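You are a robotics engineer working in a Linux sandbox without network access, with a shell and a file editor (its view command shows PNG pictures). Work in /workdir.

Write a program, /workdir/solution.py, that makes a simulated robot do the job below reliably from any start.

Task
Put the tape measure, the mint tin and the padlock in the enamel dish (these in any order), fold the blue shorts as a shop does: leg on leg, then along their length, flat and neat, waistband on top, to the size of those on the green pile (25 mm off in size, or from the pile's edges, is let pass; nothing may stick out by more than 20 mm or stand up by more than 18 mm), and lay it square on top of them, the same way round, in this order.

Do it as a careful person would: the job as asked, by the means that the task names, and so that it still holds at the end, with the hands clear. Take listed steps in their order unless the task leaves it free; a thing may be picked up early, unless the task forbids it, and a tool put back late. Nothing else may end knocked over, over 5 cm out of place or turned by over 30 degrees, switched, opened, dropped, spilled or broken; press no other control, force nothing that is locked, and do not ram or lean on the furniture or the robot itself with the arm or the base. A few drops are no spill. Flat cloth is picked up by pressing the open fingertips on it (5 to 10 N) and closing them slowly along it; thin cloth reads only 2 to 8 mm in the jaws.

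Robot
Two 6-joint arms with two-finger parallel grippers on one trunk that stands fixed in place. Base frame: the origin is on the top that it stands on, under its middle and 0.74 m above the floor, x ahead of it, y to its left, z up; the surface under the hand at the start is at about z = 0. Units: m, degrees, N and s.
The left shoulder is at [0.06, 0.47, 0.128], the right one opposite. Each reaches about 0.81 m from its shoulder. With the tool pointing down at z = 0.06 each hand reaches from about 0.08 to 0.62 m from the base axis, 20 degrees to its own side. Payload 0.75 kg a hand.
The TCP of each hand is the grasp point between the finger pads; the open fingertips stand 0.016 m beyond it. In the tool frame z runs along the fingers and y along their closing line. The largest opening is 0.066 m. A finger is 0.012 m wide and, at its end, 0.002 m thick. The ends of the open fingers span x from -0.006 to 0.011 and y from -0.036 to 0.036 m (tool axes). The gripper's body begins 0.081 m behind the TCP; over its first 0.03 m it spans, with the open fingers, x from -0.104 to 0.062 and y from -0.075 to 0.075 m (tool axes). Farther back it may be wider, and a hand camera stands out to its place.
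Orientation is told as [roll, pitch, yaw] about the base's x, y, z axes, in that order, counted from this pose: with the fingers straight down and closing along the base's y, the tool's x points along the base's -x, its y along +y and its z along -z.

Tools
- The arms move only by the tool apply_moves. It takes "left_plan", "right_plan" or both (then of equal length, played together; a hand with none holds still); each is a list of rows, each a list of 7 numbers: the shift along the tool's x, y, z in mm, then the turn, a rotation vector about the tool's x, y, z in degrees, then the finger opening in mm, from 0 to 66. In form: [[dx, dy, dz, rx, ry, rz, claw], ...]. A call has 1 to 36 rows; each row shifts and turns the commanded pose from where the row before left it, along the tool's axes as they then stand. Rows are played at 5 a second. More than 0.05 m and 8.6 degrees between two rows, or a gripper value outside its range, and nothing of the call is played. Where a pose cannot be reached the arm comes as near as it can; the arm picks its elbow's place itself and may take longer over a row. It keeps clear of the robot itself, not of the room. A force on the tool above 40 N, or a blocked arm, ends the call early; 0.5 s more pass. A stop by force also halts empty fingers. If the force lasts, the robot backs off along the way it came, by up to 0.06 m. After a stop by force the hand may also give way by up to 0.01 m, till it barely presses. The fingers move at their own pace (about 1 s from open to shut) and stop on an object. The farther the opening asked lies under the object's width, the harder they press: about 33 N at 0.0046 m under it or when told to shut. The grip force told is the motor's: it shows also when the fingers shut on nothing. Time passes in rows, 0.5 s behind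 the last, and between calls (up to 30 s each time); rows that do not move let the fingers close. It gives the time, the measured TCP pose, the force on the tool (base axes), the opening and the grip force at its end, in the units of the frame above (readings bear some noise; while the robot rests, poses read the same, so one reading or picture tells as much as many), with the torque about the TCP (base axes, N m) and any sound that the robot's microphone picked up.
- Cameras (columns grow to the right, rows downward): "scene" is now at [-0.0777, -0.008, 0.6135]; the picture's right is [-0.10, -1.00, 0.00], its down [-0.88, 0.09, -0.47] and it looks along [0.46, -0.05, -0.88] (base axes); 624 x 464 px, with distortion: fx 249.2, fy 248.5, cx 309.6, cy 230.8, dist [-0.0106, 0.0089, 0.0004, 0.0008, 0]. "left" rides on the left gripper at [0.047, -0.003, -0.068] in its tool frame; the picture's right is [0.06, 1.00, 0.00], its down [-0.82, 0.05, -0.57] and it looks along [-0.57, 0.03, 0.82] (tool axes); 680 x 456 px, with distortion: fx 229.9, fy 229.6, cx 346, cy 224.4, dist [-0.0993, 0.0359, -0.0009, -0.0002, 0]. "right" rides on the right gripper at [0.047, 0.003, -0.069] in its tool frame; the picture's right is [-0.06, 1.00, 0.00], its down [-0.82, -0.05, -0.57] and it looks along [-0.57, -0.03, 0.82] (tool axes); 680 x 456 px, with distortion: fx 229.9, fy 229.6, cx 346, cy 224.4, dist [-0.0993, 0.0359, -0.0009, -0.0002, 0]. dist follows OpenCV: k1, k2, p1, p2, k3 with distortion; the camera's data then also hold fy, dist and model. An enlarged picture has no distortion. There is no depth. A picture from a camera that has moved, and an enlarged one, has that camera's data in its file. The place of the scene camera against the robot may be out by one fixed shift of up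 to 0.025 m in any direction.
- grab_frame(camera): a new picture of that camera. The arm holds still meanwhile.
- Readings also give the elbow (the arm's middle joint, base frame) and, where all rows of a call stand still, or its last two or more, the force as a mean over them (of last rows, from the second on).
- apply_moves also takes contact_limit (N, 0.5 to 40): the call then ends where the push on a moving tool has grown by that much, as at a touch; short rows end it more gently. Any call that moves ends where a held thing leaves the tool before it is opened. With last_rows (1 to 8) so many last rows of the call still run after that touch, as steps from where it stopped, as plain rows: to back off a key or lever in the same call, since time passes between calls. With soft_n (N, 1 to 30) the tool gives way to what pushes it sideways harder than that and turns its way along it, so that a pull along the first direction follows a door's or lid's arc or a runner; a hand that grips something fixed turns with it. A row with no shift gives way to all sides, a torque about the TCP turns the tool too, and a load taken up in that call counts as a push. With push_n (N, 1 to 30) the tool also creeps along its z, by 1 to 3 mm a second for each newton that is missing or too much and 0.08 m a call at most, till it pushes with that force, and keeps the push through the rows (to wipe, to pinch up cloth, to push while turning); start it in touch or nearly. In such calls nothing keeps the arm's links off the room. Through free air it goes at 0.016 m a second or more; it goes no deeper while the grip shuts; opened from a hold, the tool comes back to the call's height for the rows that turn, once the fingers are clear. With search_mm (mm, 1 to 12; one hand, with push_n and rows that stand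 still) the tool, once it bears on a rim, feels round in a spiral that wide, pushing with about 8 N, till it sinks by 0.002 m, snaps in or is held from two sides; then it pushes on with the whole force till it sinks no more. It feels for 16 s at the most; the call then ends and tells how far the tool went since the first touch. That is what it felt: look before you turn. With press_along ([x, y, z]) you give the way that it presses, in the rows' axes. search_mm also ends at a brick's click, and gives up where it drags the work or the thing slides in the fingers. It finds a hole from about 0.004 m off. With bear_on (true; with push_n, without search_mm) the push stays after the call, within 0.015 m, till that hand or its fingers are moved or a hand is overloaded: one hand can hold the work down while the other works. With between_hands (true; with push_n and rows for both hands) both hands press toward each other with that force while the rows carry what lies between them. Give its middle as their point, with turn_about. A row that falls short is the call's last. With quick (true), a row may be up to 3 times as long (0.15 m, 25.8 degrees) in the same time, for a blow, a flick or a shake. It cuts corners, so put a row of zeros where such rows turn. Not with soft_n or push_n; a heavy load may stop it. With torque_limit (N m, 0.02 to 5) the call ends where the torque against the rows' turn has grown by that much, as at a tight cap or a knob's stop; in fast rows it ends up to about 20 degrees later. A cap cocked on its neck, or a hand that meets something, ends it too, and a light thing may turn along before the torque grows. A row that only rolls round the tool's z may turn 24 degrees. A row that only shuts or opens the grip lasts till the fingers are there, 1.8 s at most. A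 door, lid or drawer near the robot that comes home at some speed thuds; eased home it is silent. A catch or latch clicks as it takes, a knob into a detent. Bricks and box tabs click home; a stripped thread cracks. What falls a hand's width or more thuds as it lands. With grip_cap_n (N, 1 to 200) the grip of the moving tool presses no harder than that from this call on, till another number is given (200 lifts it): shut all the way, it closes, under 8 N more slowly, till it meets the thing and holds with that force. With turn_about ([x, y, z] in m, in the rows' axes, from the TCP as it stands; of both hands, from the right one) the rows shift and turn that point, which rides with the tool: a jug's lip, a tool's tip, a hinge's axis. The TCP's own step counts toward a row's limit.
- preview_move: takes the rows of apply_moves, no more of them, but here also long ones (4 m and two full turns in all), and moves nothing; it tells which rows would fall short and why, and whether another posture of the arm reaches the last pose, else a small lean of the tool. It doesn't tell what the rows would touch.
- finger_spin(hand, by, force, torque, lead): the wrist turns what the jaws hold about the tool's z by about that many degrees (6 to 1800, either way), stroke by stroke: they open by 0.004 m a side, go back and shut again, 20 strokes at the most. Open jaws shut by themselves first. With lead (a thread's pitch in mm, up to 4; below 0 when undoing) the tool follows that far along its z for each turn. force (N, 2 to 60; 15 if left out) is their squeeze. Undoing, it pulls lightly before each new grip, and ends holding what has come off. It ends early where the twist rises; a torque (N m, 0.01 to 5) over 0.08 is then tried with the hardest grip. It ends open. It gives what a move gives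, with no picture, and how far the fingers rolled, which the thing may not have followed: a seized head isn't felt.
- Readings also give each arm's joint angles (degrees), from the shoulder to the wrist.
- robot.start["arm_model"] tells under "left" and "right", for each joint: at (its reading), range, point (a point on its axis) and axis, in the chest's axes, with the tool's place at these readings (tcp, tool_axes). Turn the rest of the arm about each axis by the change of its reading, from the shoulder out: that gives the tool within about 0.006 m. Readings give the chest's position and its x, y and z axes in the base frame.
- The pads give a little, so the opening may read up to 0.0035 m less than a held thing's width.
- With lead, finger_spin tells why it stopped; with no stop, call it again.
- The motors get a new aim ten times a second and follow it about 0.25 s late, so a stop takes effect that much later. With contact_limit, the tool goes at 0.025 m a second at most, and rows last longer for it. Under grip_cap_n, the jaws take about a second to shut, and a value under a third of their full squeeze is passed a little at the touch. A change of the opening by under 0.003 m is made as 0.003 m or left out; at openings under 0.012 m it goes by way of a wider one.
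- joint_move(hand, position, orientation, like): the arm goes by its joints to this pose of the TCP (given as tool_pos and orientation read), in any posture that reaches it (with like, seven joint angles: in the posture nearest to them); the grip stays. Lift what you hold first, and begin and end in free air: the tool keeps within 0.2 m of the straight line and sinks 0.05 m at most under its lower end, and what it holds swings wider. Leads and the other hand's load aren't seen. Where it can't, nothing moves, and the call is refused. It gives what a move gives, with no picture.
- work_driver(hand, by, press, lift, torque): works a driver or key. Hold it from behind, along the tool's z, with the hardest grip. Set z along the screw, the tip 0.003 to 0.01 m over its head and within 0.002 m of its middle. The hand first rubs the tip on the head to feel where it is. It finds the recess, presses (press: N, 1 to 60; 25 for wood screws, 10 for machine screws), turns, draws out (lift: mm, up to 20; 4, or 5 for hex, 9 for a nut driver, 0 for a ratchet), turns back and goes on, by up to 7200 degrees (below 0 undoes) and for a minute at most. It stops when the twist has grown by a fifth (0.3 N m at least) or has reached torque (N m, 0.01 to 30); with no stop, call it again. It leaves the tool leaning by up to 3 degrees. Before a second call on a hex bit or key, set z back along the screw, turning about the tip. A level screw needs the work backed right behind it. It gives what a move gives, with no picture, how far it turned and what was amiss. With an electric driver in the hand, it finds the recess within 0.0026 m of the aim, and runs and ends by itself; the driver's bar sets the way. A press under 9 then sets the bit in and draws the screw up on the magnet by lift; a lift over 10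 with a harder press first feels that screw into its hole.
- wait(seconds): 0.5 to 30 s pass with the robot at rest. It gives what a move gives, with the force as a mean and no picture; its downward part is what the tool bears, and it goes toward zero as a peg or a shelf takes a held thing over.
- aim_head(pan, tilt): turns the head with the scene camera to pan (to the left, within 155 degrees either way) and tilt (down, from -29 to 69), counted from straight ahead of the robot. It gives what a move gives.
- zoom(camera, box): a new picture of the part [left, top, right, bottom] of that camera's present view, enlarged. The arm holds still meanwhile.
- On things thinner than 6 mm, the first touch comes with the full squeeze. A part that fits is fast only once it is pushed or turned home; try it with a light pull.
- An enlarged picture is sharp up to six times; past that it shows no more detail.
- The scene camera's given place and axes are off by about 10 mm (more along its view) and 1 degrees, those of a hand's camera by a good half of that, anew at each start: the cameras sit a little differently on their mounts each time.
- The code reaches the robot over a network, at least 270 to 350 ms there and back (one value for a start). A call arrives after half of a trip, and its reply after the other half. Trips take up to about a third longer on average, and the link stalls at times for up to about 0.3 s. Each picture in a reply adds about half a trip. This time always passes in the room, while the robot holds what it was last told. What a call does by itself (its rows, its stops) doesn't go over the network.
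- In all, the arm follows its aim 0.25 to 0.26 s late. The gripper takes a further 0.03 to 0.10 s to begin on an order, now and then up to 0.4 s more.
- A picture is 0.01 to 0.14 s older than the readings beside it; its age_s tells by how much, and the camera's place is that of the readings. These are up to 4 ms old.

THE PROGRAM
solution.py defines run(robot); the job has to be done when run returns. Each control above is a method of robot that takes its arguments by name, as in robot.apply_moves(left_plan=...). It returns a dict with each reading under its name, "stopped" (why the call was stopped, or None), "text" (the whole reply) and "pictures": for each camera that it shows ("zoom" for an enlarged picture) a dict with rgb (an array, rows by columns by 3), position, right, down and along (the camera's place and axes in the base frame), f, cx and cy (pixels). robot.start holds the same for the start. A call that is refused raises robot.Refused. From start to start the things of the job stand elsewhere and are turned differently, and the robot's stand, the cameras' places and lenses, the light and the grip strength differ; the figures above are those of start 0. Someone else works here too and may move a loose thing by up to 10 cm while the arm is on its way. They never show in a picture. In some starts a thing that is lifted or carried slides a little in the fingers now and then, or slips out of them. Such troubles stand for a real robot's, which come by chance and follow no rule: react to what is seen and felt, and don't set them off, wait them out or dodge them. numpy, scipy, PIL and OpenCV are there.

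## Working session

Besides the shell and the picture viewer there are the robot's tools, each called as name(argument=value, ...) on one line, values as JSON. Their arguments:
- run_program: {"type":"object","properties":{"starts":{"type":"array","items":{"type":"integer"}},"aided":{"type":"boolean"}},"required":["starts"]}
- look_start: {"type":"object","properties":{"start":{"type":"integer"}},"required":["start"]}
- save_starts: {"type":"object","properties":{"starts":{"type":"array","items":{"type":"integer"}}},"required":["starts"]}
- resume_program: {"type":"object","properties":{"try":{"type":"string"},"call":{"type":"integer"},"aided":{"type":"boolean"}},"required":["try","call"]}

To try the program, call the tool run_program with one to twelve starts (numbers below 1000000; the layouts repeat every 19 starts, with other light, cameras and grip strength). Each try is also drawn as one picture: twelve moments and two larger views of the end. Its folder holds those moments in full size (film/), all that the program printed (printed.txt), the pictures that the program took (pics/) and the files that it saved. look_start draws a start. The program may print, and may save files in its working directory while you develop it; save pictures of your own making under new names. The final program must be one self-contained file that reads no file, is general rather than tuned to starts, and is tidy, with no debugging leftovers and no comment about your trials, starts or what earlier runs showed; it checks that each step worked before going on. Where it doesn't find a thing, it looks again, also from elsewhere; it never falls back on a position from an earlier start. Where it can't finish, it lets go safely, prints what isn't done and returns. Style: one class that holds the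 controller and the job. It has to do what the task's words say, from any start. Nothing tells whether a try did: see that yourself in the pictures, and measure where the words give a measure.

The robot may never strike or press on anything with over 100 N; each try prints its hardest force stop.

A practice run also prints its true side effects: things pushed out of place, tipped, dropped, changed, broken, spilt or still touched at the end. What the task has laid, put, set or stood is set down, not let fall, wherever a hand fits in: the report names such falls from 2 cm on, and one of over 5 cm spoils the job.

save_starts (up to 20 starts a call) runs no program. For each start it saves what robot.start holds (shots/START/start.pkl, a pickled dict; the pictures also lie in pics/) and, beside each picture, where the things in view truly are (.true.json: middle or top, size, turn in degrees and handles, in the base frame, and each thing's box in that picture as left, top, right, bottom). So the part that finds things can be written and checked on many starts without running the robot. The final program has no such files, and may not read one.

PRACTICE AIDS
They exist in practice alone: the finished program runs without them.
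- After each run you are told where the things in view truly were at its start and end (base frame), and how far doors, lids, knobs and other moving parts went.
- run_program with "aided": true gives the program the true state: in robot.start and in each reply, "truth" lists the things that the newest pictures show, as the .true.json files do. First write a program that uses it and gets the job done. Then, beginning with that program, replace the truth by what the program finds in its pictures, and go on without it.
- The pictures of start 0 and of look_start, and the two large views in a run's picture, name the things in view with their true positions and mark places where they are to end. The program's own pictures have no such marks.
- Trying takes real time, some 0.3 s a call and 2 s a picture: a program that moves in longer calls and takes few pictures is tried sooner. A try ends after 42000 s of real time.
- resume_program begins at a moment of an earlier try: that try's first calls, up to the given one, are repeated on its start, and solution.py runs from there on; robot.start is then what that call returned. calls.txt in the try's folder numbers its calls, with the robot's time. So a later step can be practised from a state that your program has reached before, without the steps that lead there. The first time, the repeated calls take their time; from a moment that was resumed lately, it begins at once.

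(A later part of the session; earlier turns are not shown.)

```bash
cd /workdir && cat src/40_cloth.py | sed -n 1,420p
```

```text
    # ---- Handling cloth ----

    def holds(self, hand, least=ONE_LAYER):
        return self.claw[hand] == 0 and self.width(hand) > least

    def tip(self, hand):
        point, axes = self.aim[hand]
        return point + TIP * axes[:, 2]

    def felt_tip(self, hand):
        point, axes = self.pose(hand)
        return point + TIP * axes[:, 2]

    def floor(self, point):
        """The height of what the cloth lies on at a point."""
        return PILE_TOP if depth_in(placed(FOLDED, self.pile), point) > -0.008 else 0.0

    def can_pinch(self, hand, point):
        """Whether a point is within reach, on the table and clear of the dish and the robot."""
        return (distance(point, SHOULDER[hand][:2]) < 0.74 and 0.05 < point[0] < self.far_edge - 0.02
                and min(distance(point, SHOULDER[h][:2]) for h in HANDS) > 0.15
                and distance(point, 0) > 0.11 and self.inset(point, self.dish) < -0.03)

    def bend(self, hand, point, axes):
        """How far the wrist is bent downward, in radians."""
        twist, bend = self.joints(hand, point, axes)[3:5]
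        return bend * np.cos(twist)

    def strain(self, hand, point, axes):
        """Zero if the arm reaches a pose with its wrist neither straight enough to flip nor at its stop."""
        swing, _, _, twist, bend, _ = self.joints(hand, point, axes)
        sidelong = abs(wrap(np.degrees(swing) - self.outward(hand, point))) / 60
        return max(0, 40 * (0.002 - self.slack(hand, point, axes)), 0.3 - bend * np.cos(twist), bend - 2.05, sidelong - 1)

    def reaching(self, hand, tip, axes, lean=0):
        """The pose with the fingertips at a point, leaned outward from these axes as nearly as wanted."""
        out = self.outward(hand, tip)
        tip = tip - max(distance(tip[:2], SHOULDER[hand][:2]) - FARTHEST, 0) * at(heading(out), 0)
        turns = [tool_axes(0, a, out) @ FINGERS_DOWN @ axes for a in sorted(range(0, 126, 3), key=lambda a: abs(a - lean))]
        poses = [(tip - TIP * turn[:, 2], turn) for turn in turns]
        return min(poses, key=lambda pose: (self.bend(hand, *pose) < 0.13, self.strain(hand, *pose)))

    def level_pinch(self, hand, tip, yaw, pitch=0, roll=0):
        """The pose nearest to this yaw and pitch that puts both fingertips down about a point."""
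        out = self.outward(hand, tip)
        for turn in out + np.linspace(1, 0, 16) * np.clip(wrap(yaw - out), -135, 135):
            for slant in sorted(range(0, 49, 3), key=lambda a: abs(a - pitch)):
                axes = self.pitched(turn, slant, roll * (1 - slant / 48))
                if not self.strain(hand, tip - TIP * axes[:, 2], axes):
                    return tip - TIP * axes[:, 2], axes
        return self.reaching(hand, tip, tool_axes(out), 48)

    def yaw(self, hand):
        """The turn of a hand about the vertical, apart from its lean."""
        quaternion = Rot.from_matrix(self.aim[hand][1] @ FINGERS_DOWN).as_quat()
        return wrap(2 * bearing(quaternion[[3, 2]]))

    @staticmethod
    def lean_apart(tips):
        """The lean that keeps the grippers' bodies clear of each other."""
        return min(220 * (0.32 - distance(*tips)), 39) if len(tips) == 2 else 0

    def holding_at(self, stop):
        """The leg that takes the hands to {hand: (fingertip point, yaw)}."""
        lean = self.lean_apart([tip for tip, _ in stop.values()])
        return {h: (*self.reaching(h, np.array(tip), tool_axes(yaw), lean), None) for h, (tip, yaw) in stop.items()}

    def carry(self, *legs, speed=0.22, **options):
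        """Move with the cloth in hand, and make sure that it still is."""
        hands = [h for h in HANDS if h in legs[-1]]
        self.move(*[leg | {"speed": speed} for leg in legs], **options)
        if not all(self.holds(h) for h in hands):
            raise Setback("the cloth slipped")
        if any(distance(self.aim[h][0], legs[-1][h][0]) > 0.03 for h in hands):
            raise Setback(self.reading["stopped"] or "an arm fell short")

    def follow_push(self, hand, way):
        """Bring the aim up to date after the hand has crept along a direction."""
        point = self.pose(hand)[0]
        lead = self.aim[hand][0] - point
        self.aim[hand] = (point + np.clip(lead + (0.004 - lead @ way) * way, -0.011, 0.011), self.aim[hand][1])

    def edge_grip(self, hand, point, deep, opening, yaw=None):
        """A grip with one finger on each side of an edge; deep is the bearing into the cloth."""
        near = self.outward(hand, point) if yaw is None else yaw
        yaw = near + wrap(deep + 90 - near, 180)
        return Grip(point + (opening / 2000 - 0.010) * heading(deep), yaw, opening, np.sign(wrap(deep - yaw)))

    def pinch(self, grips, thickness=0.004, pitch=0):
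        """Press the open fingertips on the cloth at {hand: grip} and shut them."""
        poses = {}
        for hand, (point, yaw, _, side, _) in grips.items():
            tip = at(point - 0.002 * heading(self.outward(hand, point)), self.floor(point) + thickness)
            poses[hand] = self.level_pinch(hand, tip, yaw, pitch, -7 * side)
        above = {h: (point + 0.05 * UP - 0.034 * axes[:, 2], axes, grips[h].opening) for h, (point, axes) in poses.items()}
        down = {h: (point, None, None) for h, (point, _) in poses.items()}
        if not self.move(*self.leaving(grips), above | {"speed": 0.24}, down | {"speed": 0.14}):
            raise Setback("the way to the cloth was blocked")
        press = unit(sum(-UP @ axes for _, axes in poses.values()))
        together = all(-UP @ axes @ press > 0.96 for _, axes in poses.values())
        for hands in [list(grips)] if together else [[h] for h in grips]:
            press = unit(sum(-UP @ poses[h][1] for h in hands))
            shut = {h: (poses[h][0] + CLOSING_SHIFT * grips[h].side * at(poses[h][1][:, 1], 0), None, 0) for h in hands}
            if self.move({h: (None, None, None) for h in hands} | {"rows": 2},
                         shut | {"rows": 3 if grips[hands[0]].side else 1}, push_n=7, press_along=press.tolist()):
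                for hand in hands:
                    self.follow_push(hand, poses[hand][1] @ press)
            else:
                self.move({h: (None, None, 0) for h in hands})

    def take(self, grips, edge, **how):
        """Pinch the cloth; a hand that comes up empty tries again, farther inside the outline."""
        steps = 0.008 * heading(np.arange(0, 360, 15)).T
        for _ in range(3):
            self.pinch(grips, **how)
            grips = {h: grip._replace(point=max(grip.point + steps, key=lambda p: depth_in(edge, p)),
                                      opening=min(grip.opening + 6, 66))
                     for h, grip in grips.items() if not self.holds(h, grip.least)}
            if not grips:
                return
        raise Setback("the fingers came up empty")

    def settle(self, tips, speed=0.08):
        """Take the fingertips to {hand: point}, aiming off by as much as they trail now."""
        goals = {h: tip + self.aim[h][0] - self.pose(h)[0] for h, tip in tips.items()}
        self.move({h: (*self.reaching(h, goal, self.aim[h][1]), None) for h, goal in goals.items()} | {"speed": speed})

    def stroke_out(self, tips, ways):
        """Let go of the cloth at {hand: point} and stroke its edge out along {hand: bearing}."""
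        self.move({h: (None, None, 16) for h in tips})
        self.settle({h: tip + at(0.048 * heading(ways[h]), 0) for h, tip in tips.items()})

    def release(self, tips, ways):
        self.settle(tips)
        self.stroke_out(tips, ways)

    def let_go(self):
        """Lay whatever cloth is still held up between the dish and the pile, and clear the hands away."""
        holding = [h for h in HANDS if self.holds(h) and self.tip(h)[2] > 0.13][:1]
        self.park(*[h for h in HANDS if h not in holding])
        for hand in holding:
            route = [(0.46, 0.0, 0.60), (0.52, -0.02, 0.50), (0.43, 0.0, 0.28), (0.19, 0.04, 0.04)]
            self.move(self.holding_at({hand: (at(self.tip(hand), max(self.tip(hand)[2], 0.4)), self.yaw(hand))}),
                      *[self.holding_at({hand: ((x, y * SIDE[hand] - 0.01, z), -70 * SIDE[hand])}) for x, y, z in route])
            self.last_hold, self.laid = "any", []
            self.park(hand)

    # ---- Seeing cloth ----

    def edge_in(self, pic, whole=False):
        """The outline of the largest blue patch, or of all, taken to lie on the table and over the pile."""
        edges, pile = [], placed(FOLDED, self.pile)
        mask = cv2.fillPoly(colour_mask(pic["rgb"], "blue"), [np.int32(project(pic, POST))], 0)
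        for shape in outlines(mask)[:3 if whole else 1]:
            points = on_plane(pic, shape, 0.005)
            for z in np.linspace(0, PILE_TOP, 7)[1:]:
                raised = on_plane(pic, shape, z + 0.005)
                borne = np.array([depth_in(pile, p) > 1.3 * (z - PILE_TOP) - 0.015 for p in raised])
                points[borne] = raised[borne]
            if area(shape) > 400:
                edges.append(resampled(ndimage.gaussian_filter1d(points, 1.2, axis=0, mode="wrap")))
        return np.vstack(edges) if edges else None

    def survey(self, whole=False):
        """The outline of the blue shorts."""
        for _ in range(2):
            edge = self.edge_in(self.frame("scene"), whole)
            if edge is not None:
                low, high = edge.min(0) - 0.04, edge.max(0) + 0.04
                middle = (low + high) / 2
                edge = self.edge_in(self.look(at(middle, self.floor(middle)), *(high - low) / 2), whole)
            if edge is not None:
                return edge
            self.let_go()
        raise Unfinished("the blue shorts were not found")

    def find_pile(self):
        """Find the pile; while the shorts hide its shape, it keeps its last place."""
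        self.pile = self.pile_in(self.look((0.37, 0.44, 0), 0.25, 0.39)) or self.pile_in(self.frame("scene")) or self.pile
        if self.pile is None:
            raise Unfinished("the green pile was not found")

    def pile_in(self, pic):
        """The place of the pile in a picture: bare, partly covered, or with the folded shorts on it."""
        table = [(0.08, 0, 0), (self.far_edge + 0.05, 0, 0), (self.far_edge + 0.05, 0.86, 0), (0.08, 0.86, 0)]
        table = cv2.fillPoly(np.zeros(pic["rgb"].shape[:2], np.uint8), [np.int32(project(pic, table))], 1)
        olive, blue = (colour_mask(pic["rgb"], colour) & table for colour in ("olive", "blue"))
        views = [(olive, cv2.dilate(blue, np.ones((13, 13))), PILE_TOP - 0.008, 0.3)]
        if self.pile:
            views.append((olive | blue, 0 * blue, PILE_TOP + 0.016, 0.85))
        for mask, hidden, top, least in views:
            for shape in outlines(cv2.morphologyEx(mask, cv2.MORPH_CLOSE, np.ones((7, 7))))[:1]:
                if least < area(on_plane(pic, shape, top)) / area(FOLDED) < 1.3:
                    place, misfit = self.fit_pile(pic, shape, hidden, top)
                    if misfit < 0.012:
                        return place
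        return None

    def fit_pile(self, pic, shape, hidden, top):
        """The place of the pile that suits the rims of its silhouette, as far as they show, and the misfit."""
        ways, outline = heading(np.arange(0, 360, 10)), on_plane(pic, shape, top / 2)
        columns, rows = shape[(outline @ ways).argmax(0)].T
        ways = ways[:, hidden[rows, columns] == 0]
        if ways.shape[1] < 15:
            return None, np.inf
        reach = np.minimum(*[(on_plane(pic, shape, z) @ ways).max(0) for z in (0, top)]) + 0.006
        fits = [least_squares(lambda p: (placed(FOLDED, (p[:2], p[2])) @ ways).max(0) - reach, [*origin, yaw],
                              loss="soft_l1", f_scale=0.003, x_scale=[0.01, 0.01, 3])
                for origin, yaw in filter(None, (self.pile, fit_shape(resampled(outline), FOLDED)[0]))]
        best = min(fits, key=lambda fit: fit.cost)
        return (best.x[:2], best.x[2]), abs(best.fun).mean()

    @staticmethod
    def stitching(pic, edge, deep):
        """How clearly the waistband's two rows of stitches run beside each point of an edge."""
        shade = np.log(cv2.GaussianBlur(pic["raw"]["rgb"].astype(np.float32).mean(2), (0, 0), 0.9) + 5)
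        strip = np.array([[(a, b) for b in np.arange(-0.021, 0.022, 0.0015)] for a in np.arange(0, 0.070, 0.001)])
        best = np.zeros(len(edge))
        for turn in (-14, -7, 0, 7, 14):
            across = turned(deep, turn)
            grid = edge[:, None, None] + np.einsum("abk,nkj->nabj", strip, np.stack([across, turned(across, 90)], 1))
            pixels = project(pic, np.insert(grid, 2, 0.005, axis=3))
            tone = ndimage.map_coordinates(shade, pixels.T[::-1], order=1, mode="nearest").reshape(grid.shape[:3])
            tone = ndimage.uniform_filter1d(tone, 5, axis=2)
            before, after = np.roll(tone, 3, 1), np.roll(tone, -3, 1)
            groove = np.clip(np.minimum(before, after) - tone, -0.01, 0.04)
            groove[ndimage.maximum_filter1d(abs(before - after), 7, axis=1) > 0.22] = -0.01
            line = ndimage.maximum_filter1d(groove, 3, axis=1).mean(2)
            line -= np.maximum(np.median(line[:, 8:64], axis=1), 0)[:, None]
            second = ndimage.maximum_filter1d(line, 13, axis=1)
            best = np.maximum(best, np.minimum(line[:, 9:26], second[:, 39:56]).max(1))
        return best

    def stitching_along(self, edge):
        """Look closely for stitches along all of an edge."""
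        score, deep, unseen = np.zeros(len(edge)), inward(edge, 5), np.ones(len(edge), bool)
        while unseen.sum() > 12:
            rest = edge[unseen]
            first = rest[np.argmax(rest[:, 1])]
            part = unseen & (abs(edge - first) < (0.26, 0.26)).all(1)
            covered = np.vstack([edge[part], edge[part] + 0.06 * deep[part]])
            low, high = covered.min(0) - 0.02, covered.max(0) + 0.02
            score[part] = self.stitching(self.look(at((low + high) / 2, 0), *(high - low) / 2), edge[part], deep[part])
            unseen &= ~part
        return score

    def find_waistband(self, edge):
        """The two ends of the straight stretch of the outline along which the waistband runs."""
        size = len(edge)
        total = np.cumsum(np.tile(np.minimum(self.stitching_along(edge), 0.016) - 0.007, 2))
        merit, first, count = max((total[i + n] - total[i], i, n) for i in range(size) for n in range(10, 100))
        if merit < 0.15:
            return None
        edge = np.roll(edge, size // 2 - first - count // 2, 0)
        seed = edge[size // 2 - count // 2:][:count]
        own = within(edge, (seed.mean(0), bearing(seed[count // 2:].mean(0) - seed[:count // 2].mean(0))))
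        stretches = ndimage.label(abs(own[:, 1]) < 0.04)[0]
        straight = stretches == stretches[size // 2]
        return [edge[straight][np.argmax(own[straight] @ (end, -1))] for end in (-1, 1)]

    def front_sign(self, edge, place):
        """How clearly the spread shorts show their front, whose waistband lies short of the back's."""
        own = within(edge, place)
        middle = edge[(own[:, 0] < 0.1) & (abs(own[:, 1]) < 0.09)]
        if not len(middle):
            return np.inf
        deep = np.tile(heading(place[1]), (len(middle), 1))
        pic = self.look(at(placed((0.08, 0), place), 0), 0.16, 0.22)
        return max(np.median(self.stitching(pic, middle + short * deep, deep)) for short in np.arange(0.014, 0.05, 0.008))

    # ---- Spreading ----

    def abreast(self, x, z, span, lane=SPREAD_LANE):
        return self.holding_at({h: ((x, lane + SIDE[h] * span / 2, z), -90 * SIDE[h]) for h in HANDS})

    def span(self):
        return distance(*map(self.tip, HANDS))

    def stretch(self, *legs):
        """Carry the cloth while the hands creep apart until it is taut."""
        turns = [(h, leg[h][1]) for leg in legs for h in HANDS]
        apart = unit(sum(SIDE[h] * axes[1] for h, axes in turns))
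        self.carry(*legs, push_n=TENSION, press_along=apart.tolist())
        for hand in HANDS:
            self.follow_push(hand, self.aim[hand][1] @ apart)

    def hang(self):
        """Raise both hands and part them until the cloth is taut; gives how far it hangs down."""
        x, z = 0.40, 0.52
        rise = {h: (at(self.tip(h), 0.14), self.yaw(h)) for h in HANDS}
        self.carry(self.holding_at(rise), self.abreast(x, z, self.span()))
        for gain in (0.055, 0.10, 0.14, 0.14):
            before = self.span()
            gain = min(gain, WIDEST - before)
            if gain > 0.03:
                self.stretch(self.abreast(x, z, before) | {"rows": gain / (CREEP * TENSION * ROW_S)})
            if self.span() < before + 0.75 * gain:
                break
        pic, drops = self.frame("scene"), np.arange(0, LENGTH - 0.012, 0.005)
        across = SPREAD_LANE + np.linspace(-0.4, 0.4, 21) * self.span()
        pixels = project(pic, [(x, y, z - drop) for y in across for drop in drops])
        blue = ndimage.map_coordinates(colour_mask(pic["rgb"], "blue"), pixels.T[::-1], order=0)
        return drops[blue.reshape(len(across), -1).any(0)].max(initial=0.2)

    def lay_out(self, drop):
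        """Sweep the hanging cloth onto the table, drawing it toward the robot."""
        span, near = self.span(), np.clip(0.54 - drop, NEAR, 0.18)
        far = min(0.61, near + drop + 0.16)
        route = [(far, drop + 0.03), (far - 0.05, drop - 0.01), (far - 0.13, drop - 0.04), (near + 0.09, 0.10)]
        lane, last_span = max(SPREAD_LANE, self.side_lane() + span / 2), min(span, 0.52)
        self.carry(*[self.abreast(x, z, span, lane) for x, z in route],
                   self.abreast(near, 0.015, last_span, min(lane, 0.30 - last_span / 2)))

    def lay_across(self):
        """Lay the shorts with the waist to the right, so that the hands take it the other way round next."""
        route = [((0.46, 0.26), 0.50, 45), ((0.45, 0.25), 0.42, 40), ((0.39, 0.10), 0.22, 10),
                 ((0.345, -0.07), 0.04, ACROSS + 90)]
        half = self.span() / 2
        self.carry(*[self.holding_at({"left": (at(middle + half * heading(line), z), -135),
                                      "right": (at(middle - half * heading(line), z), line)}) for middle, z, line in route])

    def lay_flat(self):
        """Lower the shorts by the waist behind the table and draw them over its edge, which opens the legs."""
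        span, lane, edge = self.span(), FOLDING_LANE, self.far_edge
        self.carry(self.abreast(0.68, 0.50, span - 0.02, 0), self.abreast(edge + 0.10, 0.30, span - 0.02, 0),
                   self.abreast(edge + 0.06, 0.07, span - 0.01, lane))
        route = [(edge - 0.05, 0.04), (edge - 0.16, 0.10), (0.32, 0.18)]
        self.stretch(*[self.abreast(x, z, span, lane) for x, z in route])
        span, near = self.span(), WAIST_AT + 0.03
        self.carry(self.abreast(near + 0.08, 0.11, span, lane), self.abreast(near, 0.025, span - 0.012, lane))
        self.release({h: at(self.tip(h), 0.008) for h in HANDS}, {h: 165 * SIDE[h] for h in HANDS})

    def share_out(self, points):
        """Two points as a grip for each hand, facing each other; None if the hands cannot take them."""
        for left, right in sorted([points, points[::-1]], key=lambda pair: pair[1][1]):
            if self.can_pinch("left", left) and self.can_pinch("right", right) and unit(left - right)[1] > -0.3:
                return {"left": Grip(left, bearing(right - left)), "right": Grip(right, bearing(left - right))}
        return None

    def end_grips(self, ends):
        """Grips across both ends of a run of the outline, or as near to them as the hands reach."""
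        along, length = bearing(ends[1] - ends[0]), distance(*ends)
        for first, last in sorted(product(np.arange(0.02, 0.2, 0.03), repeat=2), key=sum):
            grips = self.share_out(placed([(first, 0), (length - last, 0)], (ends[0], along)))
            if grips and length - first - last > 0.11:
                return {h: self.edge_grip(h, grip.point, along + 90, 46, grip.yaw) for h, grip in grips.items()}
        return None

    def corner_grips(self, edge):
        """Grips on the two far corners if they lie abreast, as the ends of a creased waistband do."""
        corners = np.array([edge[np.argmax(edge @ heading(turn))] - 0.04 * heading(turn) for turn in (25, -25)])
        along, across = abs(corners[0] - corners[1])
        return along < 0.06 and across > 0.145 and self.share_out(corners)

    def times_held(self, point):
        """In how many rounds in a row the part of the cloth that lies at a point has been held."""
        gap, times = min([(distance(point, spot), times) for spot, times in self.laid], default=(0, 0))
        return times if gap < 0.22 else 0

    def wide_grips(self, edge, band):
        """Grips far apart: on the legs if the waistband shows, else on the far tip and a fresh end, or across."""
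        spots, deep = edge[::3], inward(edge, 8)[::3]
        inside = spots + deep * (0.03 + 0.016 * np.maximum(-deep[:, :1], 0))
        apart = distance(spots[:, None], spots)
        if band:
            bonus = distance(spots[:, None], np.linspace(*band)).min(1)
            merit = apart + 1.2 * (bonus[:, None] + bonus)
        elif self.last_hold:
            merit = apart + 4 * spots[:, :1] - 0.3 * np.array([self.times_held(p) > 1 for p in inside])
        else:
            merit = (spots @ heading(75))[:, None] + spots @ heading(-75)
        reached = np.array([any(self.can_pinch(h, p) for h in HANDS) and depth_in(edge, p) > 0.018 for p in inside])
        pairs = sorted(np.argwhere(reached[:, None] & reached & (apart > 0.17)), key=lambda pair: -merit[tuple(pair)])
        return next(filter(None, (self.share_out(inside[pair]) for pair in pairs)), None)

    def shake_out(self, edge):
        """Lift the shorts by their top layer with one hand, so that folds fall open, and lay them in the middle."""
        spots = [(h, p) for h in HANDS for depth in (0.03, 0.07) for p in (edge + depth * inward(edge, 8))[::4]
                 if self.can_pinch(h, p)]
        if not spots:
            raise Unfinished("the blue shorts are out of reach")
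        hand, point = max(spots, key=lambda spot: 3 * depth_in(edge, spot[1]) - distance(spot[1], SHOULDER[spot[0]][:2]) / 4)
        self.take({hand: Grip(point, self.outward(hand, point), 34)}, edge, thickness=0.022)
        self.carry(self.holding_at({hand: (at(point, 0.3), self.yaw(hand))}))
        self.patience = PATIENCE
        self.let_go()

    def choose_hold(self, edge, nearly_flat):
        """The best hold that the shorts offer, and its grips."""
        across = self.last_hold == "across"
        if nearly_flat or across or self.last_hold == "waist":
            band = [edge[np.argmax(edge @ heading((ACROSS if across else 180) + turn))] for turn in (-31, 31)]
        else:
            band = area(edge) > 0.27 * area(FLAT) and self.find_waistband(edge)
        if nearly_flat or across or band and (band[1] - band[0])[1] > 0.26:
            grips = self.end_grips(band)
        else:
            grips = not band and self.last_hold == "any" and self.corner_grips(edge)
        if grips:
            return "waist", grips
        return "legs" if band else "any", self.patience > 0 and self.wide_grips(edge, band)

    def spread(self, edge, nearly_flat, turn_over):
        """One round of taking a better hold, letting the shorts hang out and laying them down.

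        A hold by both legs leaves the waistband flat at the far side, and a hold by its ends lays all flat.
        """
        hold, grips = self.choose_hold(edge, nearly_flat)
        if not grips or self.patience < -3:
            return self.shake_out(edge)
        times = {h: 1 + self.times_held(grips[h].point) for h in HANDS}
        self.last_hold, self.laid, self.patience = None, [], self.patience - 1
        self.take(grips, edge, pitch=self.lean_apart([grip.point for grip in grips.values()]),
                  thickness=0.004 if hold == "waist" else 0.010)
        drop = self.hang()
        if not (hold == "waist" and 0.27 < self.span() < 0.41 and drop > 0.42):
            self.lay_out(drop)
            self.laid = [(self.tip(h)[:2], times[h]) for h in HANDS]
        elif turn_over:
            self.lay_across()
```

```bash
cd /workdir && cat src/40_cloth.py | sed -n 420,640p
```

```text
            self.lay_across()
            hold = "across"
        else:
            self.lay_flat()
        self.park(*HANDS)
        self.last_hold = hold

    # ---- Folding and stacking ----

    @staticmethod
    def sides_at(edge, place, along):
        """How far to the right and to the left the cloth reaches, this far from the waist."""
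        own = within(edge, place)
        across = own[abs(own[:, 0] - along) < 0.008, 1]
        if not len(across):
            raise Setback("the shorts do not lie as expected")
        return across.min(), across.max()

    def side_points(self, edge, place, along):
        """The points of the right and the left edge, this far from the waist."""
        return placed([(along, across) for across in self.sides_at(edge, place, along)], place)

    def seam_ends(self, edge, yaw, side):
        """Where the hands take one side of the shorts: at the waistband, and a little above the hem."""
        waist, hem = (edge[np.argmax(edge @ heading(yaw + side * way))] for way in (150, 50))
        own = within(edge, (hem, yaw))
        above = abs(own[:, 0] + ABOVE_HEM) < 0.008
        if not above.any():
            raise Setback("the shorts do not lie as expected")
        return {"left": waist + 0.014 * heading(yaw), "right": edge[above][np.argmax(side * own[above, 1])]}

    def fold_legs(self, edge, place):
        """Lift the right half, draw the shorts to the right by it, and lay it over onto the left half."""
        ends = self.seam_ends(edge, place[1], -1)
        self.take({h: self.edge_grip(h, ends[h], place[1] + 90, 36, 0) for h in HANDS}, edge)
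        held = {h: within(self.felt_tip(h)[:2], place) for h in HANDS}
        aside = np.array([WAIST_AT, self.side_lane()]), -12

        def leg(tips, lean=0):
            return {h: (*self.reaching(h, tips[h], tool_axes(0), lean * (h == "left")), None) for h in HANDS}

        def raised(spot, out, up):
            return leg({h: at(placed((along, 0), spot) + (0, out * across), -up * across)
                        for h, (along, across) in held.items()})

        def short_of(back, up):
            return leg({h: goals[h] + held[h][1] * np.array([0, back, -up]) for h in HANDS}, 40)

        self.carry(raised(place, 0.9, 0.4), raised(place, 0.6, 0.95), raised(aside, 0.38, 1.0), speed=0.16)
        edge = self.survey(whole=True)
        goals = self.seam_ends(edge[edge[:, 0] < self.far_edge + 0.04], 0, 1)
        if any(distance(goals[h], aside[0] + turned(held[h] * (1, -1), -3)) > 0.12 for h in HANDS):
            raise Setback("the left half does not lie as expected")
        goals = {h: at(goals[h] - (0, 0.008), 0.014) for h in HANDS}
        self.carry(short_of(0.9, 0.7), short_of(0.3, 0.25), short_of(0.04, 0.08), speed=0.16)
        self.release(goals, {"left": 95, "right": 85})
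        self.park(*HANDS)

    def push_pile(self, push):
        """Slide the pile with both fingertips against the side of its lowest pair; False if they cannot get there."""
        def behind(part, gap, z):
            place = pushed(self.pile, push, part)
            axes = self.pitched(place[1] + push.square + 180, -22)
            tip = at(placed(push.spot - gap * heading(push.square), place), z)
            return {"left": (tip - TIP * axes[:, 2], axes, 66), "speed": 0.1}

        for gap in (0.025, 0.05):
            down = self.move(behind(0, gap + 0.01, 0.12) | {"speed": 0.24}, behind(0, gap, 0.008))
            if down and self.felt_tip("left")[2] < 0.019:
                parts = np.linspace(0, 1, 2 + int(push.length / 0.06))
                done = self.move(*[behind(part, 0, 0.012) for part in parts], behind(1, 0.035, 0.03))
                self.pile = pushed(self.pile, push, 1 if done else 0.5)
                self.park("left")
                return True
        self.park("left")
        return False

    def trespass(self, place):
        """How far the pile would reach over the table's edges, onto the left arm's foot or into the shorts' lane."""
        x, y = placed(FOLDED, place).T
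        return np.max([0 * x, x - self.far_edge, y - 0.77, np.minimum(0.18 - x, y - 0.35), 0.145 - y])

    def plan_push(self, goal, tolerance):
        """The first of the one or two pushes that bring the pile nearest to a place."""
        pushes = [Push(spot, square, skew, length) for first, last, square in PILE_SIDES
                  for spot, skew, length in product(np.linspace(first, last, 9), (-6, 0, 6), np.arange(0.015, 0.32, 0.012))]
        after, before = [pushed(self.pile, push) for push in pushes], [pushed(goal, push, -1) for push in pushes]
        reached = np.array([centred(place) for place in after]) / tolerance
        direct = distance(reached, centred(goal) / tolerance)
        gap, second = cKDTree([centred(place) / tolerance for place in before]).query(reached)
        risk = np.array([6 * push.length ** 2 for push in pushes])
        cost = risk + np.minimum(direct, gap + 0.5 + risk[second])
        return pushes[np.argmin(cost + [100 * self.trespass(place) for place in after])]

    def slide_pile(self, goal, tolerance):
        """Push the pile until it lies near enough to a place."""
        for pushes in range(12):
            self.find_pile()
            if mismatch(self.pile, goal, tolerance) < min(1.1 + 0.15 * pushes, 1.7):
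                return
            self.push_pile(self.plan_push(goal, tolerance))
        raise Unfinished("the pile could not be slid to its place")

    def side_lane(self):
        """How far to the right the shorts can lie beside the dish."""
        ys = np.arange(-0.19, 0, 0.005)
        return next(y for y in ys if max(self.inset((x, y), self.dish) for x in np.arange(0.1, 0.6, 0.01)) < -0.05)

    def folding_pose(self, hand, tip, yaw):
        """The pose that takes a hand's end of the fold to a point, leaned inward as far as its wrist allows."""
        tip = tip + UP * max(self.aim[hand][0][2] - self.pose(hand)[0][2] - 0.004, 0)
        poses = [self.reaching(hand, tip, tool_axes(yaw, lean, yaw - 90 * SIDE[hand]))
                 for lean in range(FOLD_LEAN[hand], -1, -5)]
        return min(poses, key=lambda pose: self.strain(hand, *pose))

    def fold_across(self, edge, place):
        """Lift the shorts by the line of the second fold, so that they hang doubled, and lay them on the pile."""
        waist, hip = (self.side_points(edge, place, along)[0] for along in (0.04, 0.23))
        place = waist, bearing(hip - waist)
        own = within(edge, place)
        place = placed((np.median(own[(own[:, 0] < 0.03) & (abs(own[:, 1] - 0.09) < 0.06), 0]), 0), place), place[1]
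        right, left = (self.side_points(edge, place, FOLD_AT[h])[i] for i, h in enumerate(("right", "left")))
        opening = np.clip(44 + 1000 * (distance(left, right) - 0.278), 44, 66)
        self.take({"left": self.edge_grip("left", left, place[1] - 90, opening, 0)._replace(least=BOTH_LEGS),
                   "right": self.edge_grip("right", right, place[1] + 90, 40, 0)}, edge, thickness=0.005)
        held = {h: np.array([FOLD_AT[h], within(self.felt_tip(h)[:2], place)[1]]) for h in HANDS}

        def tips(spot, short, z):
            return {h: at(placed(held[h] - (short, 0), spot), z) for h in HANDS}

        def leg(spot, short, z):
            return {h: (*self.folding_pose(h, tip, spot[1]), None) for h, tip in tips(spot, short, z).items()}

        shift = np.array([0.0, 0.008])
        for leeway in (1.0, 1.15, 1.3, np.inf):
            self.carry(leg(place, 0.02, 0.15), leg(place, 0.09, 0.33), speed=0.18)
            place = placed(shift, self.pile), self.pile[1]
            for route in LANDING:
                self.carry(*[leg(place, short, PILE_TOP + z) for short, z in route], speed=0.15)
            self.settle(tips(place, -0.005, PILE_TOP + 0.020))
            near, right, _, left = self.overhang()
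            if max(abs(near) / 0.014, abs(right - left) / 0.016, abs(right + left) / 0.021) < leeway:
                break
            shift = np.clip(shift + (0.5 * near, 0.4 * (right - left)), -0.035, 0.035)
        self.stroke_out(tips(place, -0.005, PILE_TOP + 0.020), {h: place[1] + 90 * SIDE[h] for h in HANDS})
        self.park(*HANDS)

    def overhang(self):
        """How far the shorts reach beyond the pile's near, right, far and left edge."""
        pic = self.look(at(placed(PILE_MIDDLE, self.pile), PILE_TOP), 0.23, 0.25)
        shapes = outlines(colour_mask(pic["rgb"], "blue"))
        if not shapes:
            raise Setback("the shorts are not on the pile")
        low, high = (within(on_plane(pic, shapes[0], PILE_TOP + z), self.pile) for z in (0.006, 0.016))
        return np.r_[-low.min(0), high.max(0) - FOLDED.max(0)]

    def stack(self):
        """Fold the shorts, which should lie leg on leg, onto the pile; True if they come out neat."""
        if fit_shape(self.survey(), LEG_ON_LEG)[1] > 0.045:
            self.last_hold, self.patience = None, 0
            raise Setback("they do not lie leg on leg")
        self.slide_pile((PILE_AT_HAND[0] + (np.clip(centred(self.home)[0] - 0.365, 0, 0.035), 0), PILE_AT_HAND[1]),
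                        (0.04, 0.014, 9))
        edge = self.survey()
        self.patience = 0
        self.fold_across(edge, fit_shape(edge, LEG_ON_LEG)[0])
        over = self.overhang()
        return over.max() < 0.020 and abs(np.r_[over, over[:2] + over[2:]]).max() < 0.025

    def advance(self):
        """Look at the shorts and do the next thing that they need; True once they lie neatly on the pile."""
        if self.last_hold == "side":
            return self.stack()
        self.find_pile()
        cleared = (placed(FOLDED, self.pile)[:, 1].min() > PILE_ASIDE[0][1] - 0.045
                   or self.push_pile(self.plan_push(PILE_ASIDE, (0.08, 0.02, 12))))
        edge = self.survey()
        place, misfit = fit_shape(edge, FLAT)
        nearly_flat = area(edge) > 0.78 * area(FLAT) and misfit < 0.11
        front = self.front_sign(edge, place) if nearly_flat else np.inf
        if not cleared:
            self.shake_out(edge)
        elif misfit < 0.035 and front > self.front_mark:
            self.last_hold = "side"
            self.fold_legs(edge, place)
        else:
            self.spread(edge, nearly_flat, turn_over=front <= self.front_mark)
            if self.last_hold == "across":
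                self.front_mark = 0.95 * front
        return False

    def stack_shorts(self):
        self.find_pile()
        self.home = self.pile
        try:
            for _ in range(36):
                try:
                    if self.advance():
                        return
                except Setback as setback:
                    print(f"Looking at the shorts again: {setback}.")
                    self.let_go()
            raise Unfinished("the shorts did not come out neat")
        finally:
            self.let_go()
            self.slide_pile(self.home, (0.024, 0.024, 13))

    def run(self):
        steps = {"the things put in the dish": self.fill_dish, "the shorts folded and on the pile": self.stack_shorts,
                 "the last look at the dish": self.check_dish}
        try:
            self.calibrate()
            for name, step in list(steps.items()):
                step()
                del steps[name]
        except (Unfinished, self.robot.Refused) as problem:
            self.let_go()
            print(f"Not done: {', '.join(steps)} ({problem}).")
```

```bash
cd /workdir && cat src/20_ctrl.py src/30_things.py src/90_run.py
```

```text
class Job:
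    """The controller of both arms and the job that it does."""

    def __init__(self, robot):
        self.robot = robot
        self.reading = robot.start
        self.aim = {h: self.pose(h) for h in HANDS}
        self.claw = {h: 1000 * self.width(h) for h in HANDS}
        self.camera_error = np.zeros(6)
        self.overview = None
        self.far_edge = None
        self.dish = None
        self.filling = {}
        self.pile = None
        self.home = None
        self.last_hold = None
        self.laid = []
        self.patience = PATIENCE
        self.front_mark = 0.013

    # ---- Arms ----

    def pose(self, hand):
        turn = Rot.from_euler("xyz", self.reading[hand + "_orientation"], degrees=True)
        return np.array(self.reading[hand + "_tool_pos"]), turn.as_matrix() @ FINGERS_DOWN

    def width(self, hand):
        return self.reading[hand + "_grip_width"]

    @staticmethod
    def outward(hand, point):
        return bearing(np.asarray(point)[:2] - SHOULDER[hand][:2])

    def natural(self, hand, point, lean=0.0):
        out = self.outward(hand, point)
        return tool_axes(out, lean, out)

    @staticmethod
    def joints(hand, point, axes):
        """Joint angles in radians, counted from the arm stretched straight up."""
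        wrist = point - WRIST * axes[:, 2] - SHOULDER[hand]
        span = np.clip(np.linalg.norm(wrist), 0.05, UPPER_ARM + FOREARM - 1e-6)
        elbow = np.pi - np.arccos((UPPER_ARM ** 2 + FOREARM ** 2 - span ** 2) / (2 * UPPER_ARM * FOREARM))
        lift = np.arctan2(np.hypot(*wrist[:2]), wrist[2]) - np.arcsin(FOREARM * np.sin(elbow) / span)
        swing = np.arctan2(wrist[1], wrist[0])
        m = Rot.from_euler("ZY", [swing, lift + elbow]).as_matrix().T @ axes
        return np.array([swing, lift, elbow, np.arctan2(m[1, 2], m[0, 2]),
                         np.arccos(np.clip(m[2, 2], -1, 1)), np.arctan2(m[2, 1], -m[2, 0])])

    @staticmethod
    def slack(hand, point, axes):
        """How much farther the arm could stretch in this pose."""
        return UPPER_ARM + FOREARM - 0.010 - np.linalg.norm(point - WRIST * axes[:, 2] - SHOULDER[hand])

    @staticmethod
    def pitched(yaw, pitch, roll=0.0):
        return tool_axes(yaw, pitch, yaw) @ Rot.from_euler("x", roll, degrees=True).as_matrix()

    def lean_to_reach(self, hand, point, yaw, most_pitch):
        """The least pitch about the closing line, and roll across it, that reach a point."""
        leans = sorted(((pitch, roll) for pitch in range(-most_pitch, most_pitch + 1, 4) for roll in range(-20, 21, 2)),
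                       key=lambda lean: abs(lean[0]) + 6 * abs(lean[1]))
        return next((lean for lean in leans if self.slack(hand, point, self.pitched(yaw, *lean)) > 0), None)

    def play(self, paths, **options):
        """Send paths of (point, axes, claw) as rows; False if the robot stopped them."""
        for first in range(0, len(next(iter(paths.values()))), 36):
            plans = {}
            for hand, path in paths.items():
                plans[hand + "_plan"] = rows = []
                for point, axes, claw in path[first:first + 36]:
                    last, last_axes = self.aim[hand]
                    turn = Rot.from_matrix(last_axes.T @ axes).as_rotvec(degrees=True)
                    row = [*(1000 * (point - last) @ last_axes), *turn, np.clip(claw, 0, 66)]
                    rows.append([float(v) for v in row])
                    self.aim[hand], self.claw[hand] = (point, axes), claw
            self.reading = self.robot.apply_moves(**plans, **options)
            if self.reading["stopped"] or "out of reach" in self.reading["text"]:
                for hand in paths:
                    self.aim[hand] = self.pose(hand)
                return False
        return True

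    def move(self, *legs, **options):
        """Go through legs of {hand: (point, axes, claw)}, where None keeps a value.

        A leg may also give its "speed" and its least number of "rows".
        """
        hands = [h for h in HANDS if any(h in leg for leg in legs)]
        state = {h: (*self.aim[h], self.claw[h]) for h in hands}
        paths = {h: [] for h in hands}
        for leg in legs:
            goal = {h: [old if new is None else np.asarray(new, float)
                        for old, new in zip(state[h], leg.get(h, [None] * 3))] for h in hands}
            turn = {h: Rot.from_matrix(goal[h][1] @ state[h][1].T).as_rotvec() for h in hands}
            rows = leg.get("rows", 1)
            for h in hands:
                rows = max(rows, np.linalg.norm(goal[h][0] - state[h][0]) / (leg.get("speed", 0.2) * ROW_S),
                           np.degrees(np.linalg.norm(turn[h])) / 7)
            for t in np.linspace(0, 1, int(np.ceil(rows)) + 1)[1:]:
                for h in hands:
                    point, axes, claw = state[h]
                    point, axes = point + t * (goal[h][0] - point), Rot.from_rotvec(t * turn[h]).as_matrix() @ axes
                    point = point + min(self.slack(h, point, axes), 0) * unit(point - WRIST * axes[:, 2] - SHOULDER[h])
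                    paths[h].append((point, axes, claw + t * (goal[h][2] - claw)))
            state = goal
        return self.play(paths, **options)

    def step(self, hand, point=None, axes=None, claw=None, **leg):
        return self.move({hand: (point, axes, claw), **leg})

    def rest_pose(self, hand):
        point = np.array([0.22, 0.66, 0.24] if hand == "left" else [0.30, -0.52, 0.30])
        return point, tool_axes(-30 * SIDE[hand])

    def leaving(self, hands):
        """The legs in which the hands let go of any cloth and rise."""
        loosen = {h: (None, None, 36) for h in hands if self.claw[h] == 0}
        rise = {h: (at(self.aim[h][0], max(self.aim[h][0][2], 0.13)), None, None) for h in hands}
        return [loosen, rise] if loosen else [rise]

    def park(self, *hands):
        """Raise the hands and take them out of the scene camera's view of the table."""
        self.move(*self.leaving(hands))
        for hand in hands:
            point, axes = self.rest_pose(hand)
            turn = Rot.from_matrix(axes @ FINGERS_DOWN).as_euler("xyz", degrees=True)
            try:
                self.reading = self.robot.joint_move(hand=hand, position=point.tolist(), orientation=turn.tolist(),
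                                                     like=REST_POSTURE[hand])
                self.aim[hand] = self.pose(hand) if self.reading["stopped"] else (point, axes)
            except self.robot.Refused:
                self.step(hand, point, axes)

    # ---- Cameras ----

    def picture(self, raw, scene=True):
        """A picture with its camera model, corrected by the calibration."""
        error = self.camera_error if scene else np.zeros(6)
        axes = np.array([raw["right"], raw["down"], raw["along"]], float)
        return {"raw": raw, "position": raw["position"] + error[:3],
                "axes": Rot.from_rotvec(error[3:]).apply(axes),
                "focal": np.array([raw["f"], raw.get("fy", raw["f"])]),
                "centre": np.array([raw["cx"], raw["cy"]]), "dist": raw.get("dist", np.zeros(5))}

    def balanced(self, pic):
        """Add the picture's colours, scaled so that the table in it is white."""
        rgb = cv2.GaussianBlur(pic["raw"]["rgb"].astype(np.float32), (0, 0), 0.8)
        sample = rgb[::3, ::3].reshape(-1, 3)
        least = sample.min(1)
        pale = (least > 0.7 * np.percentile(least, 97)) & (sample.max(1) < 250)
        pic["rgb"] = rgb / np.maximum(np.median(sample[pale] if pale.any() else sample, axis=0), 1)
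        return pic

    def frame(self, camera):
        raw = self.robot.grab_frame(camera=camera)["pictures"][camera]
        return self.balanced(self.picture(raw, camera == "scene"))

    def look(self, centre, half_x, half_y):
        """An enlarged scene picture of the level rectangle around a point."""
        corners = [np.add(centre, (a * half_x, b * half_y, 0)) for a in (-1, 1) for b in (-1, 1)]
        pixels = project(self.overview, corners)
        size = np.array(self.overview["raw"]["rgb"].shape[1::-1])
        low = np.clip(pixels.min(0), 0, size - 40)
        high = np.clip(pixels.max(0), low + 40, size)
        reply = self.robot.zoom(camera="scene", box=[int(v) for v in (*low, *high)])
        return self.balanced(self.picture(reply["pictures"]["zoom"]))

    def sight_fingertip(self, hand):
        """The picture, place and pixel of the shut fingers' outermost corner, if it shows clearly."""
        point, axes = self.pose(hand)
        pic = self.look(point, 0.10, 0.11)
        bright = pic["rgb"].max(2)
        dark = (bright < 1.5 * np.percentile(bright, 12)).astype(np.uint8)
        shapes = outlines(cv2.morphologyEx(dark, cv2.MORPH_OPEN, np.ones((3, 3))))
        if not shapes:
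            return None
        corners = np.array([point + axes @ (x, y, TIP) for x in (-0.006, 0.006) for y in (-0.002, 0.002)])
        pixels = project(pic, corners)
        along = unit(pixels.mean(0) - project(pic, point)[0])
        scale = pic["focal"][0] / np.linalg.norm(point - pic["position"])
        edge = shapes[0][np.linalg.norm(shapes[0] - pixels.mean(0), axis=1) < 0.06 * scale]
        if not len(edge):
            return None
        reach = edge @ along
        pixel = edge[reach > reach.max() - 0.0007 * scale].mean(0)
        ring = pixel + 0.010 * scale * np.array([heading(a) for a in range(0, 360, 6)])
        around = ndimage.map_coordinates(bright, ring.T[::-1], order=1, mode="nearest")
        if not 0.08 < np.mean(around < 1.8 * np.percentile(bright, 12)) < 0.36:
            return None
        return pic["raw"], corners[np.argmax(pixels @ along)], pixel

    def calibrate(self):
        """Find where the scene camera truly is, from the fingertips at known places."""
        self.reading = self.robot.aim_head(pan=5, tilt=52)
        self.overview = self.frame("scene")
        spots = [(0.45, 0.16, 0.125, 0), (0.50, 0.42, 0.09, 0), (0.33, 0.36, 0.11, 0), (0.12, 0.17, 0.125, 38),
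                 (0.40, 0.25, 0.15, 0), (0.42, 0.48, 0.12, 0), (0.14, 0.24, 0.14, 30)]
        sightings = []

        def misses(error):
            self.camera_error = error
            seen = [on_plane(self.picture(raw), pixel, p[2])[0] - p[:2] for raw, p, pixel in sightings]
            return np.r_[np.ravel(seen) / 0.003, error / 0.015]

        for count, (x, y, z, lean) in enumerate(spots, 1):
            places = {h: np.array([x, y * SIDE[h], z]) for h in HANDS}
            self.move({h: (p, self.natural(h, p, lean), 0) for h, p in places.items()})
            sightings += filter(None, [self.sight_fingertip(h) for h in HANDS])
            if count >= 4:
                fit = least_squares(misses, np.zeros(6), loss="soft_l1")
                agreeing = np.sum(np.linalg.norm(misses(fit.x)[:-6].reshape(-1, 2), axis=1) < 2.5)
                if agreeing >= 7:
                    break
        if agreeing < 4:
            raise Unfinished("the scene camera could not be calibrated")
        self.park(*HANDS)
        self.overview = self.frame("scene")
        self.far_edge = self.find_far_edge()

    def find_far_edge(self):
        xs, ys = np.arange(0.45, 0.85, 0.002), np.arange(-0.45, 0.6, 0.02)
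        pixels = project(self.overview, [(x, y, 0) for x in xs for y in ys])
        pale = ndimage.map_coordinates(self.overview["rgb"].min(2), pixels.T[::-1], order=1, mode="nearest")
        profile = np.percentile(pale.reshape(len(xs), -1), 70, axis=1)
        return xs[np.argmin(np.gradient(ndimage.gaussian_filter1d(profile, 2)))]

    # ---- The small things ----

    @staticmethod
    def fit_box(pic, outline, size, radius, floor=0.0):
        """Middle, turn and misfit of the lying rounded box whose silhouette has this outline."""
        angles = np.arange(0, 360, 7.5)
        ways = heading(angles).T
        reach = np.minimum(*[(on_plane(pic, outline, floor + z) @ ways.T).max(0)
                             for z in (0.002, size[2] - 0.001)])
        fits = []
        for yaw in range(0, 180, 2):
            model = np.abs(heading(angles - yaw)).T @ (np.array(size[:2]) / 2 - radius) + radius
            middle = 2 * (reach - model) @ ways / len(ways)
            rest = reach - model - ways @ middle
            fits.append((np.hypot(rest.std(), 0.5 * rest.mean()), yaw, middle))
        misfit, yaw, middle = min(fits, key=lambda fit: fit[0])
        return middle, yaw, misfit

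    @staticmethod
    def shackle_turn(pic, middle, yaw):
        """The padlock's turn, such that its shackle points a quarter turn further on."""
        patch = [(a, b) for a in np.linspace(-0.012, 0.012, 13) for b in np.linspace(0.026, 0.042, 9)]
        colour = pic["rgb"].max(2) - pic["rgb"].min(2)
        detail = ndimage.gaussian_gradient_magnitude(pic["rgb"][..., 1], 1.0)
        detail[ndimage.maximum_filter(colour, 7) > 0.25] = 0

        def steel(turn):
            pixels = project(pic, [at(p, 0.008) for p in middle + turned(patch, turn)])
            return np.median(ndimage.map_coordinates(detail, pixels.T[::-1], order=1))

        return max((yaw + quarter for quarter in range(0, 360, 90)), key=steel)

    @staticmethod
    def inset(points, dish):
        """How far inside the dish's rim these points lie."""
        return (np.array(DISH_SIZE[:2]) / 2 - np.abs(turned(points - dish[0], -dish[1]))).min(-1)

    def boxes(self, pic, name, dish):
        """Matches for a thing outside the dish, the best first."""
        colour, size, radius = LOOKS[name]
        mask = colour_mask(pic["rgb"], colour)
        fits = []
        for outline in outlines(mask)[:30]:
            middle, yaw, misfit = self.fit_box(pic, outline, size, radius)
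            inside = cv2.fillPoly(np.zeros_like(mask), [cv2.convexHull(outline)], 1) > 0
            labelled = mask[inside].mean() < 0.84
            if (0 < middle[0] < self.far_edge and abs(middle[1]) < 0.6 and misfit < 0.2 * size[0]
                    and (colour != "yellow" or labelled == (name == "tape measure"))
                    and (dish is None or self.inset(middle, dish) < 0.014)):
                fits.append((middle, yaw, misfit / size[0]))
        return sorted(fits, key=lambda fit: fit[2])

    def locate(self, name, dish=None):
        """Search the table for a thing and measure its middle and turn in a close picture."""
        for attempt, (side, tolerance) in enumerate([(-0.28, 0.06), (-0.28, 0.2), (0.2, 0.2)]):
            if attempt == 1:
                self.step("right", (0.20, -0.58, 0.36))
            for rough, _, _ in self.boxes(self.look((0.38, side, 0), 0.30, 0.32), name, dish)[:2]:
                pic = self.look(at(rough, 0), 0.12, 0.12)
                for middle, yaw, misfit in self.boxes(pic, name, dish)[:1]:
                    if misfit < tolerance:
                        return middle, self.shackle_turn(pic, middle, yaw) if name == "padlock" else yaw
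        for point in [(0.50, -0.35, 0.18), (0.50, -0.15, 0.18), (0.32, -0.18, 0.18), (0.34, -0.47, 0.18)]:
            self.step("right", point, self.natural("right", point, 5))
            pic = self.frame("right")
            for middle, yaw, _ in self.boxes(pic, name, dish)[:1]:
                return middle, self.shackle_turn(pic, middle, yaw) if name == "padlock" else yaw
        raise Unfinished(f"the {name} was not found")

    def inspect_dish(self, last_yaw):
        """The dish's middle and turn, and the area that each colour covers in it."""
        middle, yaw = self.locate("dish")
        dish = middle, last_yaw + wrap(yaw - last_yaw, 180)
        pic = self.look(at(middle, 0), 0.12, 0.12)
        covered = {}
        for colour in ("yellow", "mint"):
            shapes = [on_plane(pic, outline, 0.015) for outline in outlines(colour_mask(pic["rgb"], colour))]
            covered[colour] = sum(area(s) for s in shapes if self.inset(s.mean(0), dish) > 0.014)
        return dish, covered

    def still_below(self, name, middle):
        """Whether the right hand's camera sees the thing where it was measured."""
        pic = self.frame("right")
        colour, size, radius = LOOKS[name]
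        places = [self.fit_box(pic, outline, size, radius)[0]
                  for outline in outlines(colour_mask(pic["rgb"], colour))[:3]]
        return any(np.linalg.norm(place - middle) < 0.025 for place in places)

    def centre_over(self, hand, point):
        """Take out the sideways error that the joints' friction leaves; gives the shift."""
        shift = at(point - self.pose(hand)[0], 0)
        self.step(hand, self.aim[hand][0] + shift)
        return at(self.aim[hand][0] - point, 0)

    def plan_grip(self, name, middle, yaw, dish, slot, slot_yaw):
        """The tool's axes for taking a thing and for setting it down."""
        out, slot_out = self.outward("right", middle), self.outward("right", slot)
        choices = []
        for extra in range(0, 360, 90 if name == "tape measure" else 180):
            take = out + wrap(yaw + 90 + extra - out)
            lean = self.lean_to_reach("right", at(middle, 0.055), take, 20)
            if lean is None:
                continue
            fingers = middle + np.outer([-0.036, 0.036], heading(take + 90))
            cost = 1e4 * max(0, 0.012 + self.inset(fingers, dish).max()) + 10 * abs(lean[1])
            for flip in [extra] if name == "padlock" else [0, 180]:
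                put = slot_out + wrap(slot_yaw + 90 + flip - slot_out)
                choices.append((cost + max(abs(take - out), abs(put - slot_out)), take, put, *lean))
        if not choices:
            raise Unfinished(f"the {name} is out of reach")
        return min(choices)[1:]

    def carry_to_dish(self, name, middle, yaw, dish):
        """One try at moving a thing to its place in the dish."""
        hand = "right"
        along, across, slot_yaw = SLOTS[name]
        slot = dish[0] + turned((along, across), dish[1])
        take, put, pitch, roll = self.plan_grip(name, middle, yaw, dish, slot, dish[1] + slot_yaw)
        opening = min(66, 1000 * LOOKS[name][1][0] + 22)
        grip = TIP + 0.003 + opening / 2000 * abs(np.sin(np.radians(roll)))
        high = grip + 0.040
        out = self.outward(hand, middle)
        nearer = -heading(out) * np.clip(0.05 - self.slack(hand, at(middle, 0.055), self.pitched(take, pitch, roll)), 0, 1)
        self.move({hand: (at(middle + 1.5 * nearer, 0.14), self.pitched((out + take) / 2, 0), opening)},
                  {hand: (at(middle + 0.5 * nearer, 0.10), self.pitched(take, pitch, roll), None)},
                  {hand: (at(middle, 0.055), None, None)})
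        shift = self.centre_over(hand, at(middle, 0))
        if not self.still_below(name, middle):
            return
        if not self.step(hand, at(middle, grip) + shift, speed=0.06) or self.pose(hand)[0][2] > grip + 0.011:
            return
        self.step(hand, claw=0, rows=4)
        if self.width(hand) < 0.012:
            self.step(hand, claw=opening)
            return
        carried = self.move({hand: (at(middle + 0.1 * nearer, high + 0.012), None, None), "speed": 0.1},
                            {hand: (at((middle + slot) / 2, high + 0.004), self.pitched((take + put) / 2, pitch), None)},
                            {hand: (at(slot, high), self.pitched(put, pitch), None), "speed": 0.12})
        if carried:
            shift = self.centre_over(hand, at(slot, 0))
            if self.width(hand) > 0.012:
                self.step(hand, at(slot, grip + DISH_FLOOR - 0.001) + shift, speed=0.06)
        self.step(hand, claw=1000 * self.width(hand) + 8, rows=2)

    def fill_dish(self):
        """Move each thing, again if need be, until it shows in the dish."""
        dish, covered = self.inspect_dish(0)
        for name in SLOTS:
            colour, size, _ = LOOKS[name]
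            enough = covered[colour] + 0.6 * size[0] * size[1]
            for _ in range(6):
                self.carry_to_dish(name, *self.locate(name, dish), dish)
                self.park("right")
                dish, covered = self.inspect_dish(dish[1])
                if covered[colour] > enough:
                    break
            else:
                raise Unfinished(f"the {name} could not be put in the dish")
        self.dish, self.filling = dish, covered

    def check_dish(self):
        covered = self.inspect_dish(self.dish[1])[1]
        if any(covered[colour] < 0.75 * full for colour, full in self.filling.items()):
            raise Unfinished("one of the things has left the dish")


def run(robot):
    Job(robot).run()
```

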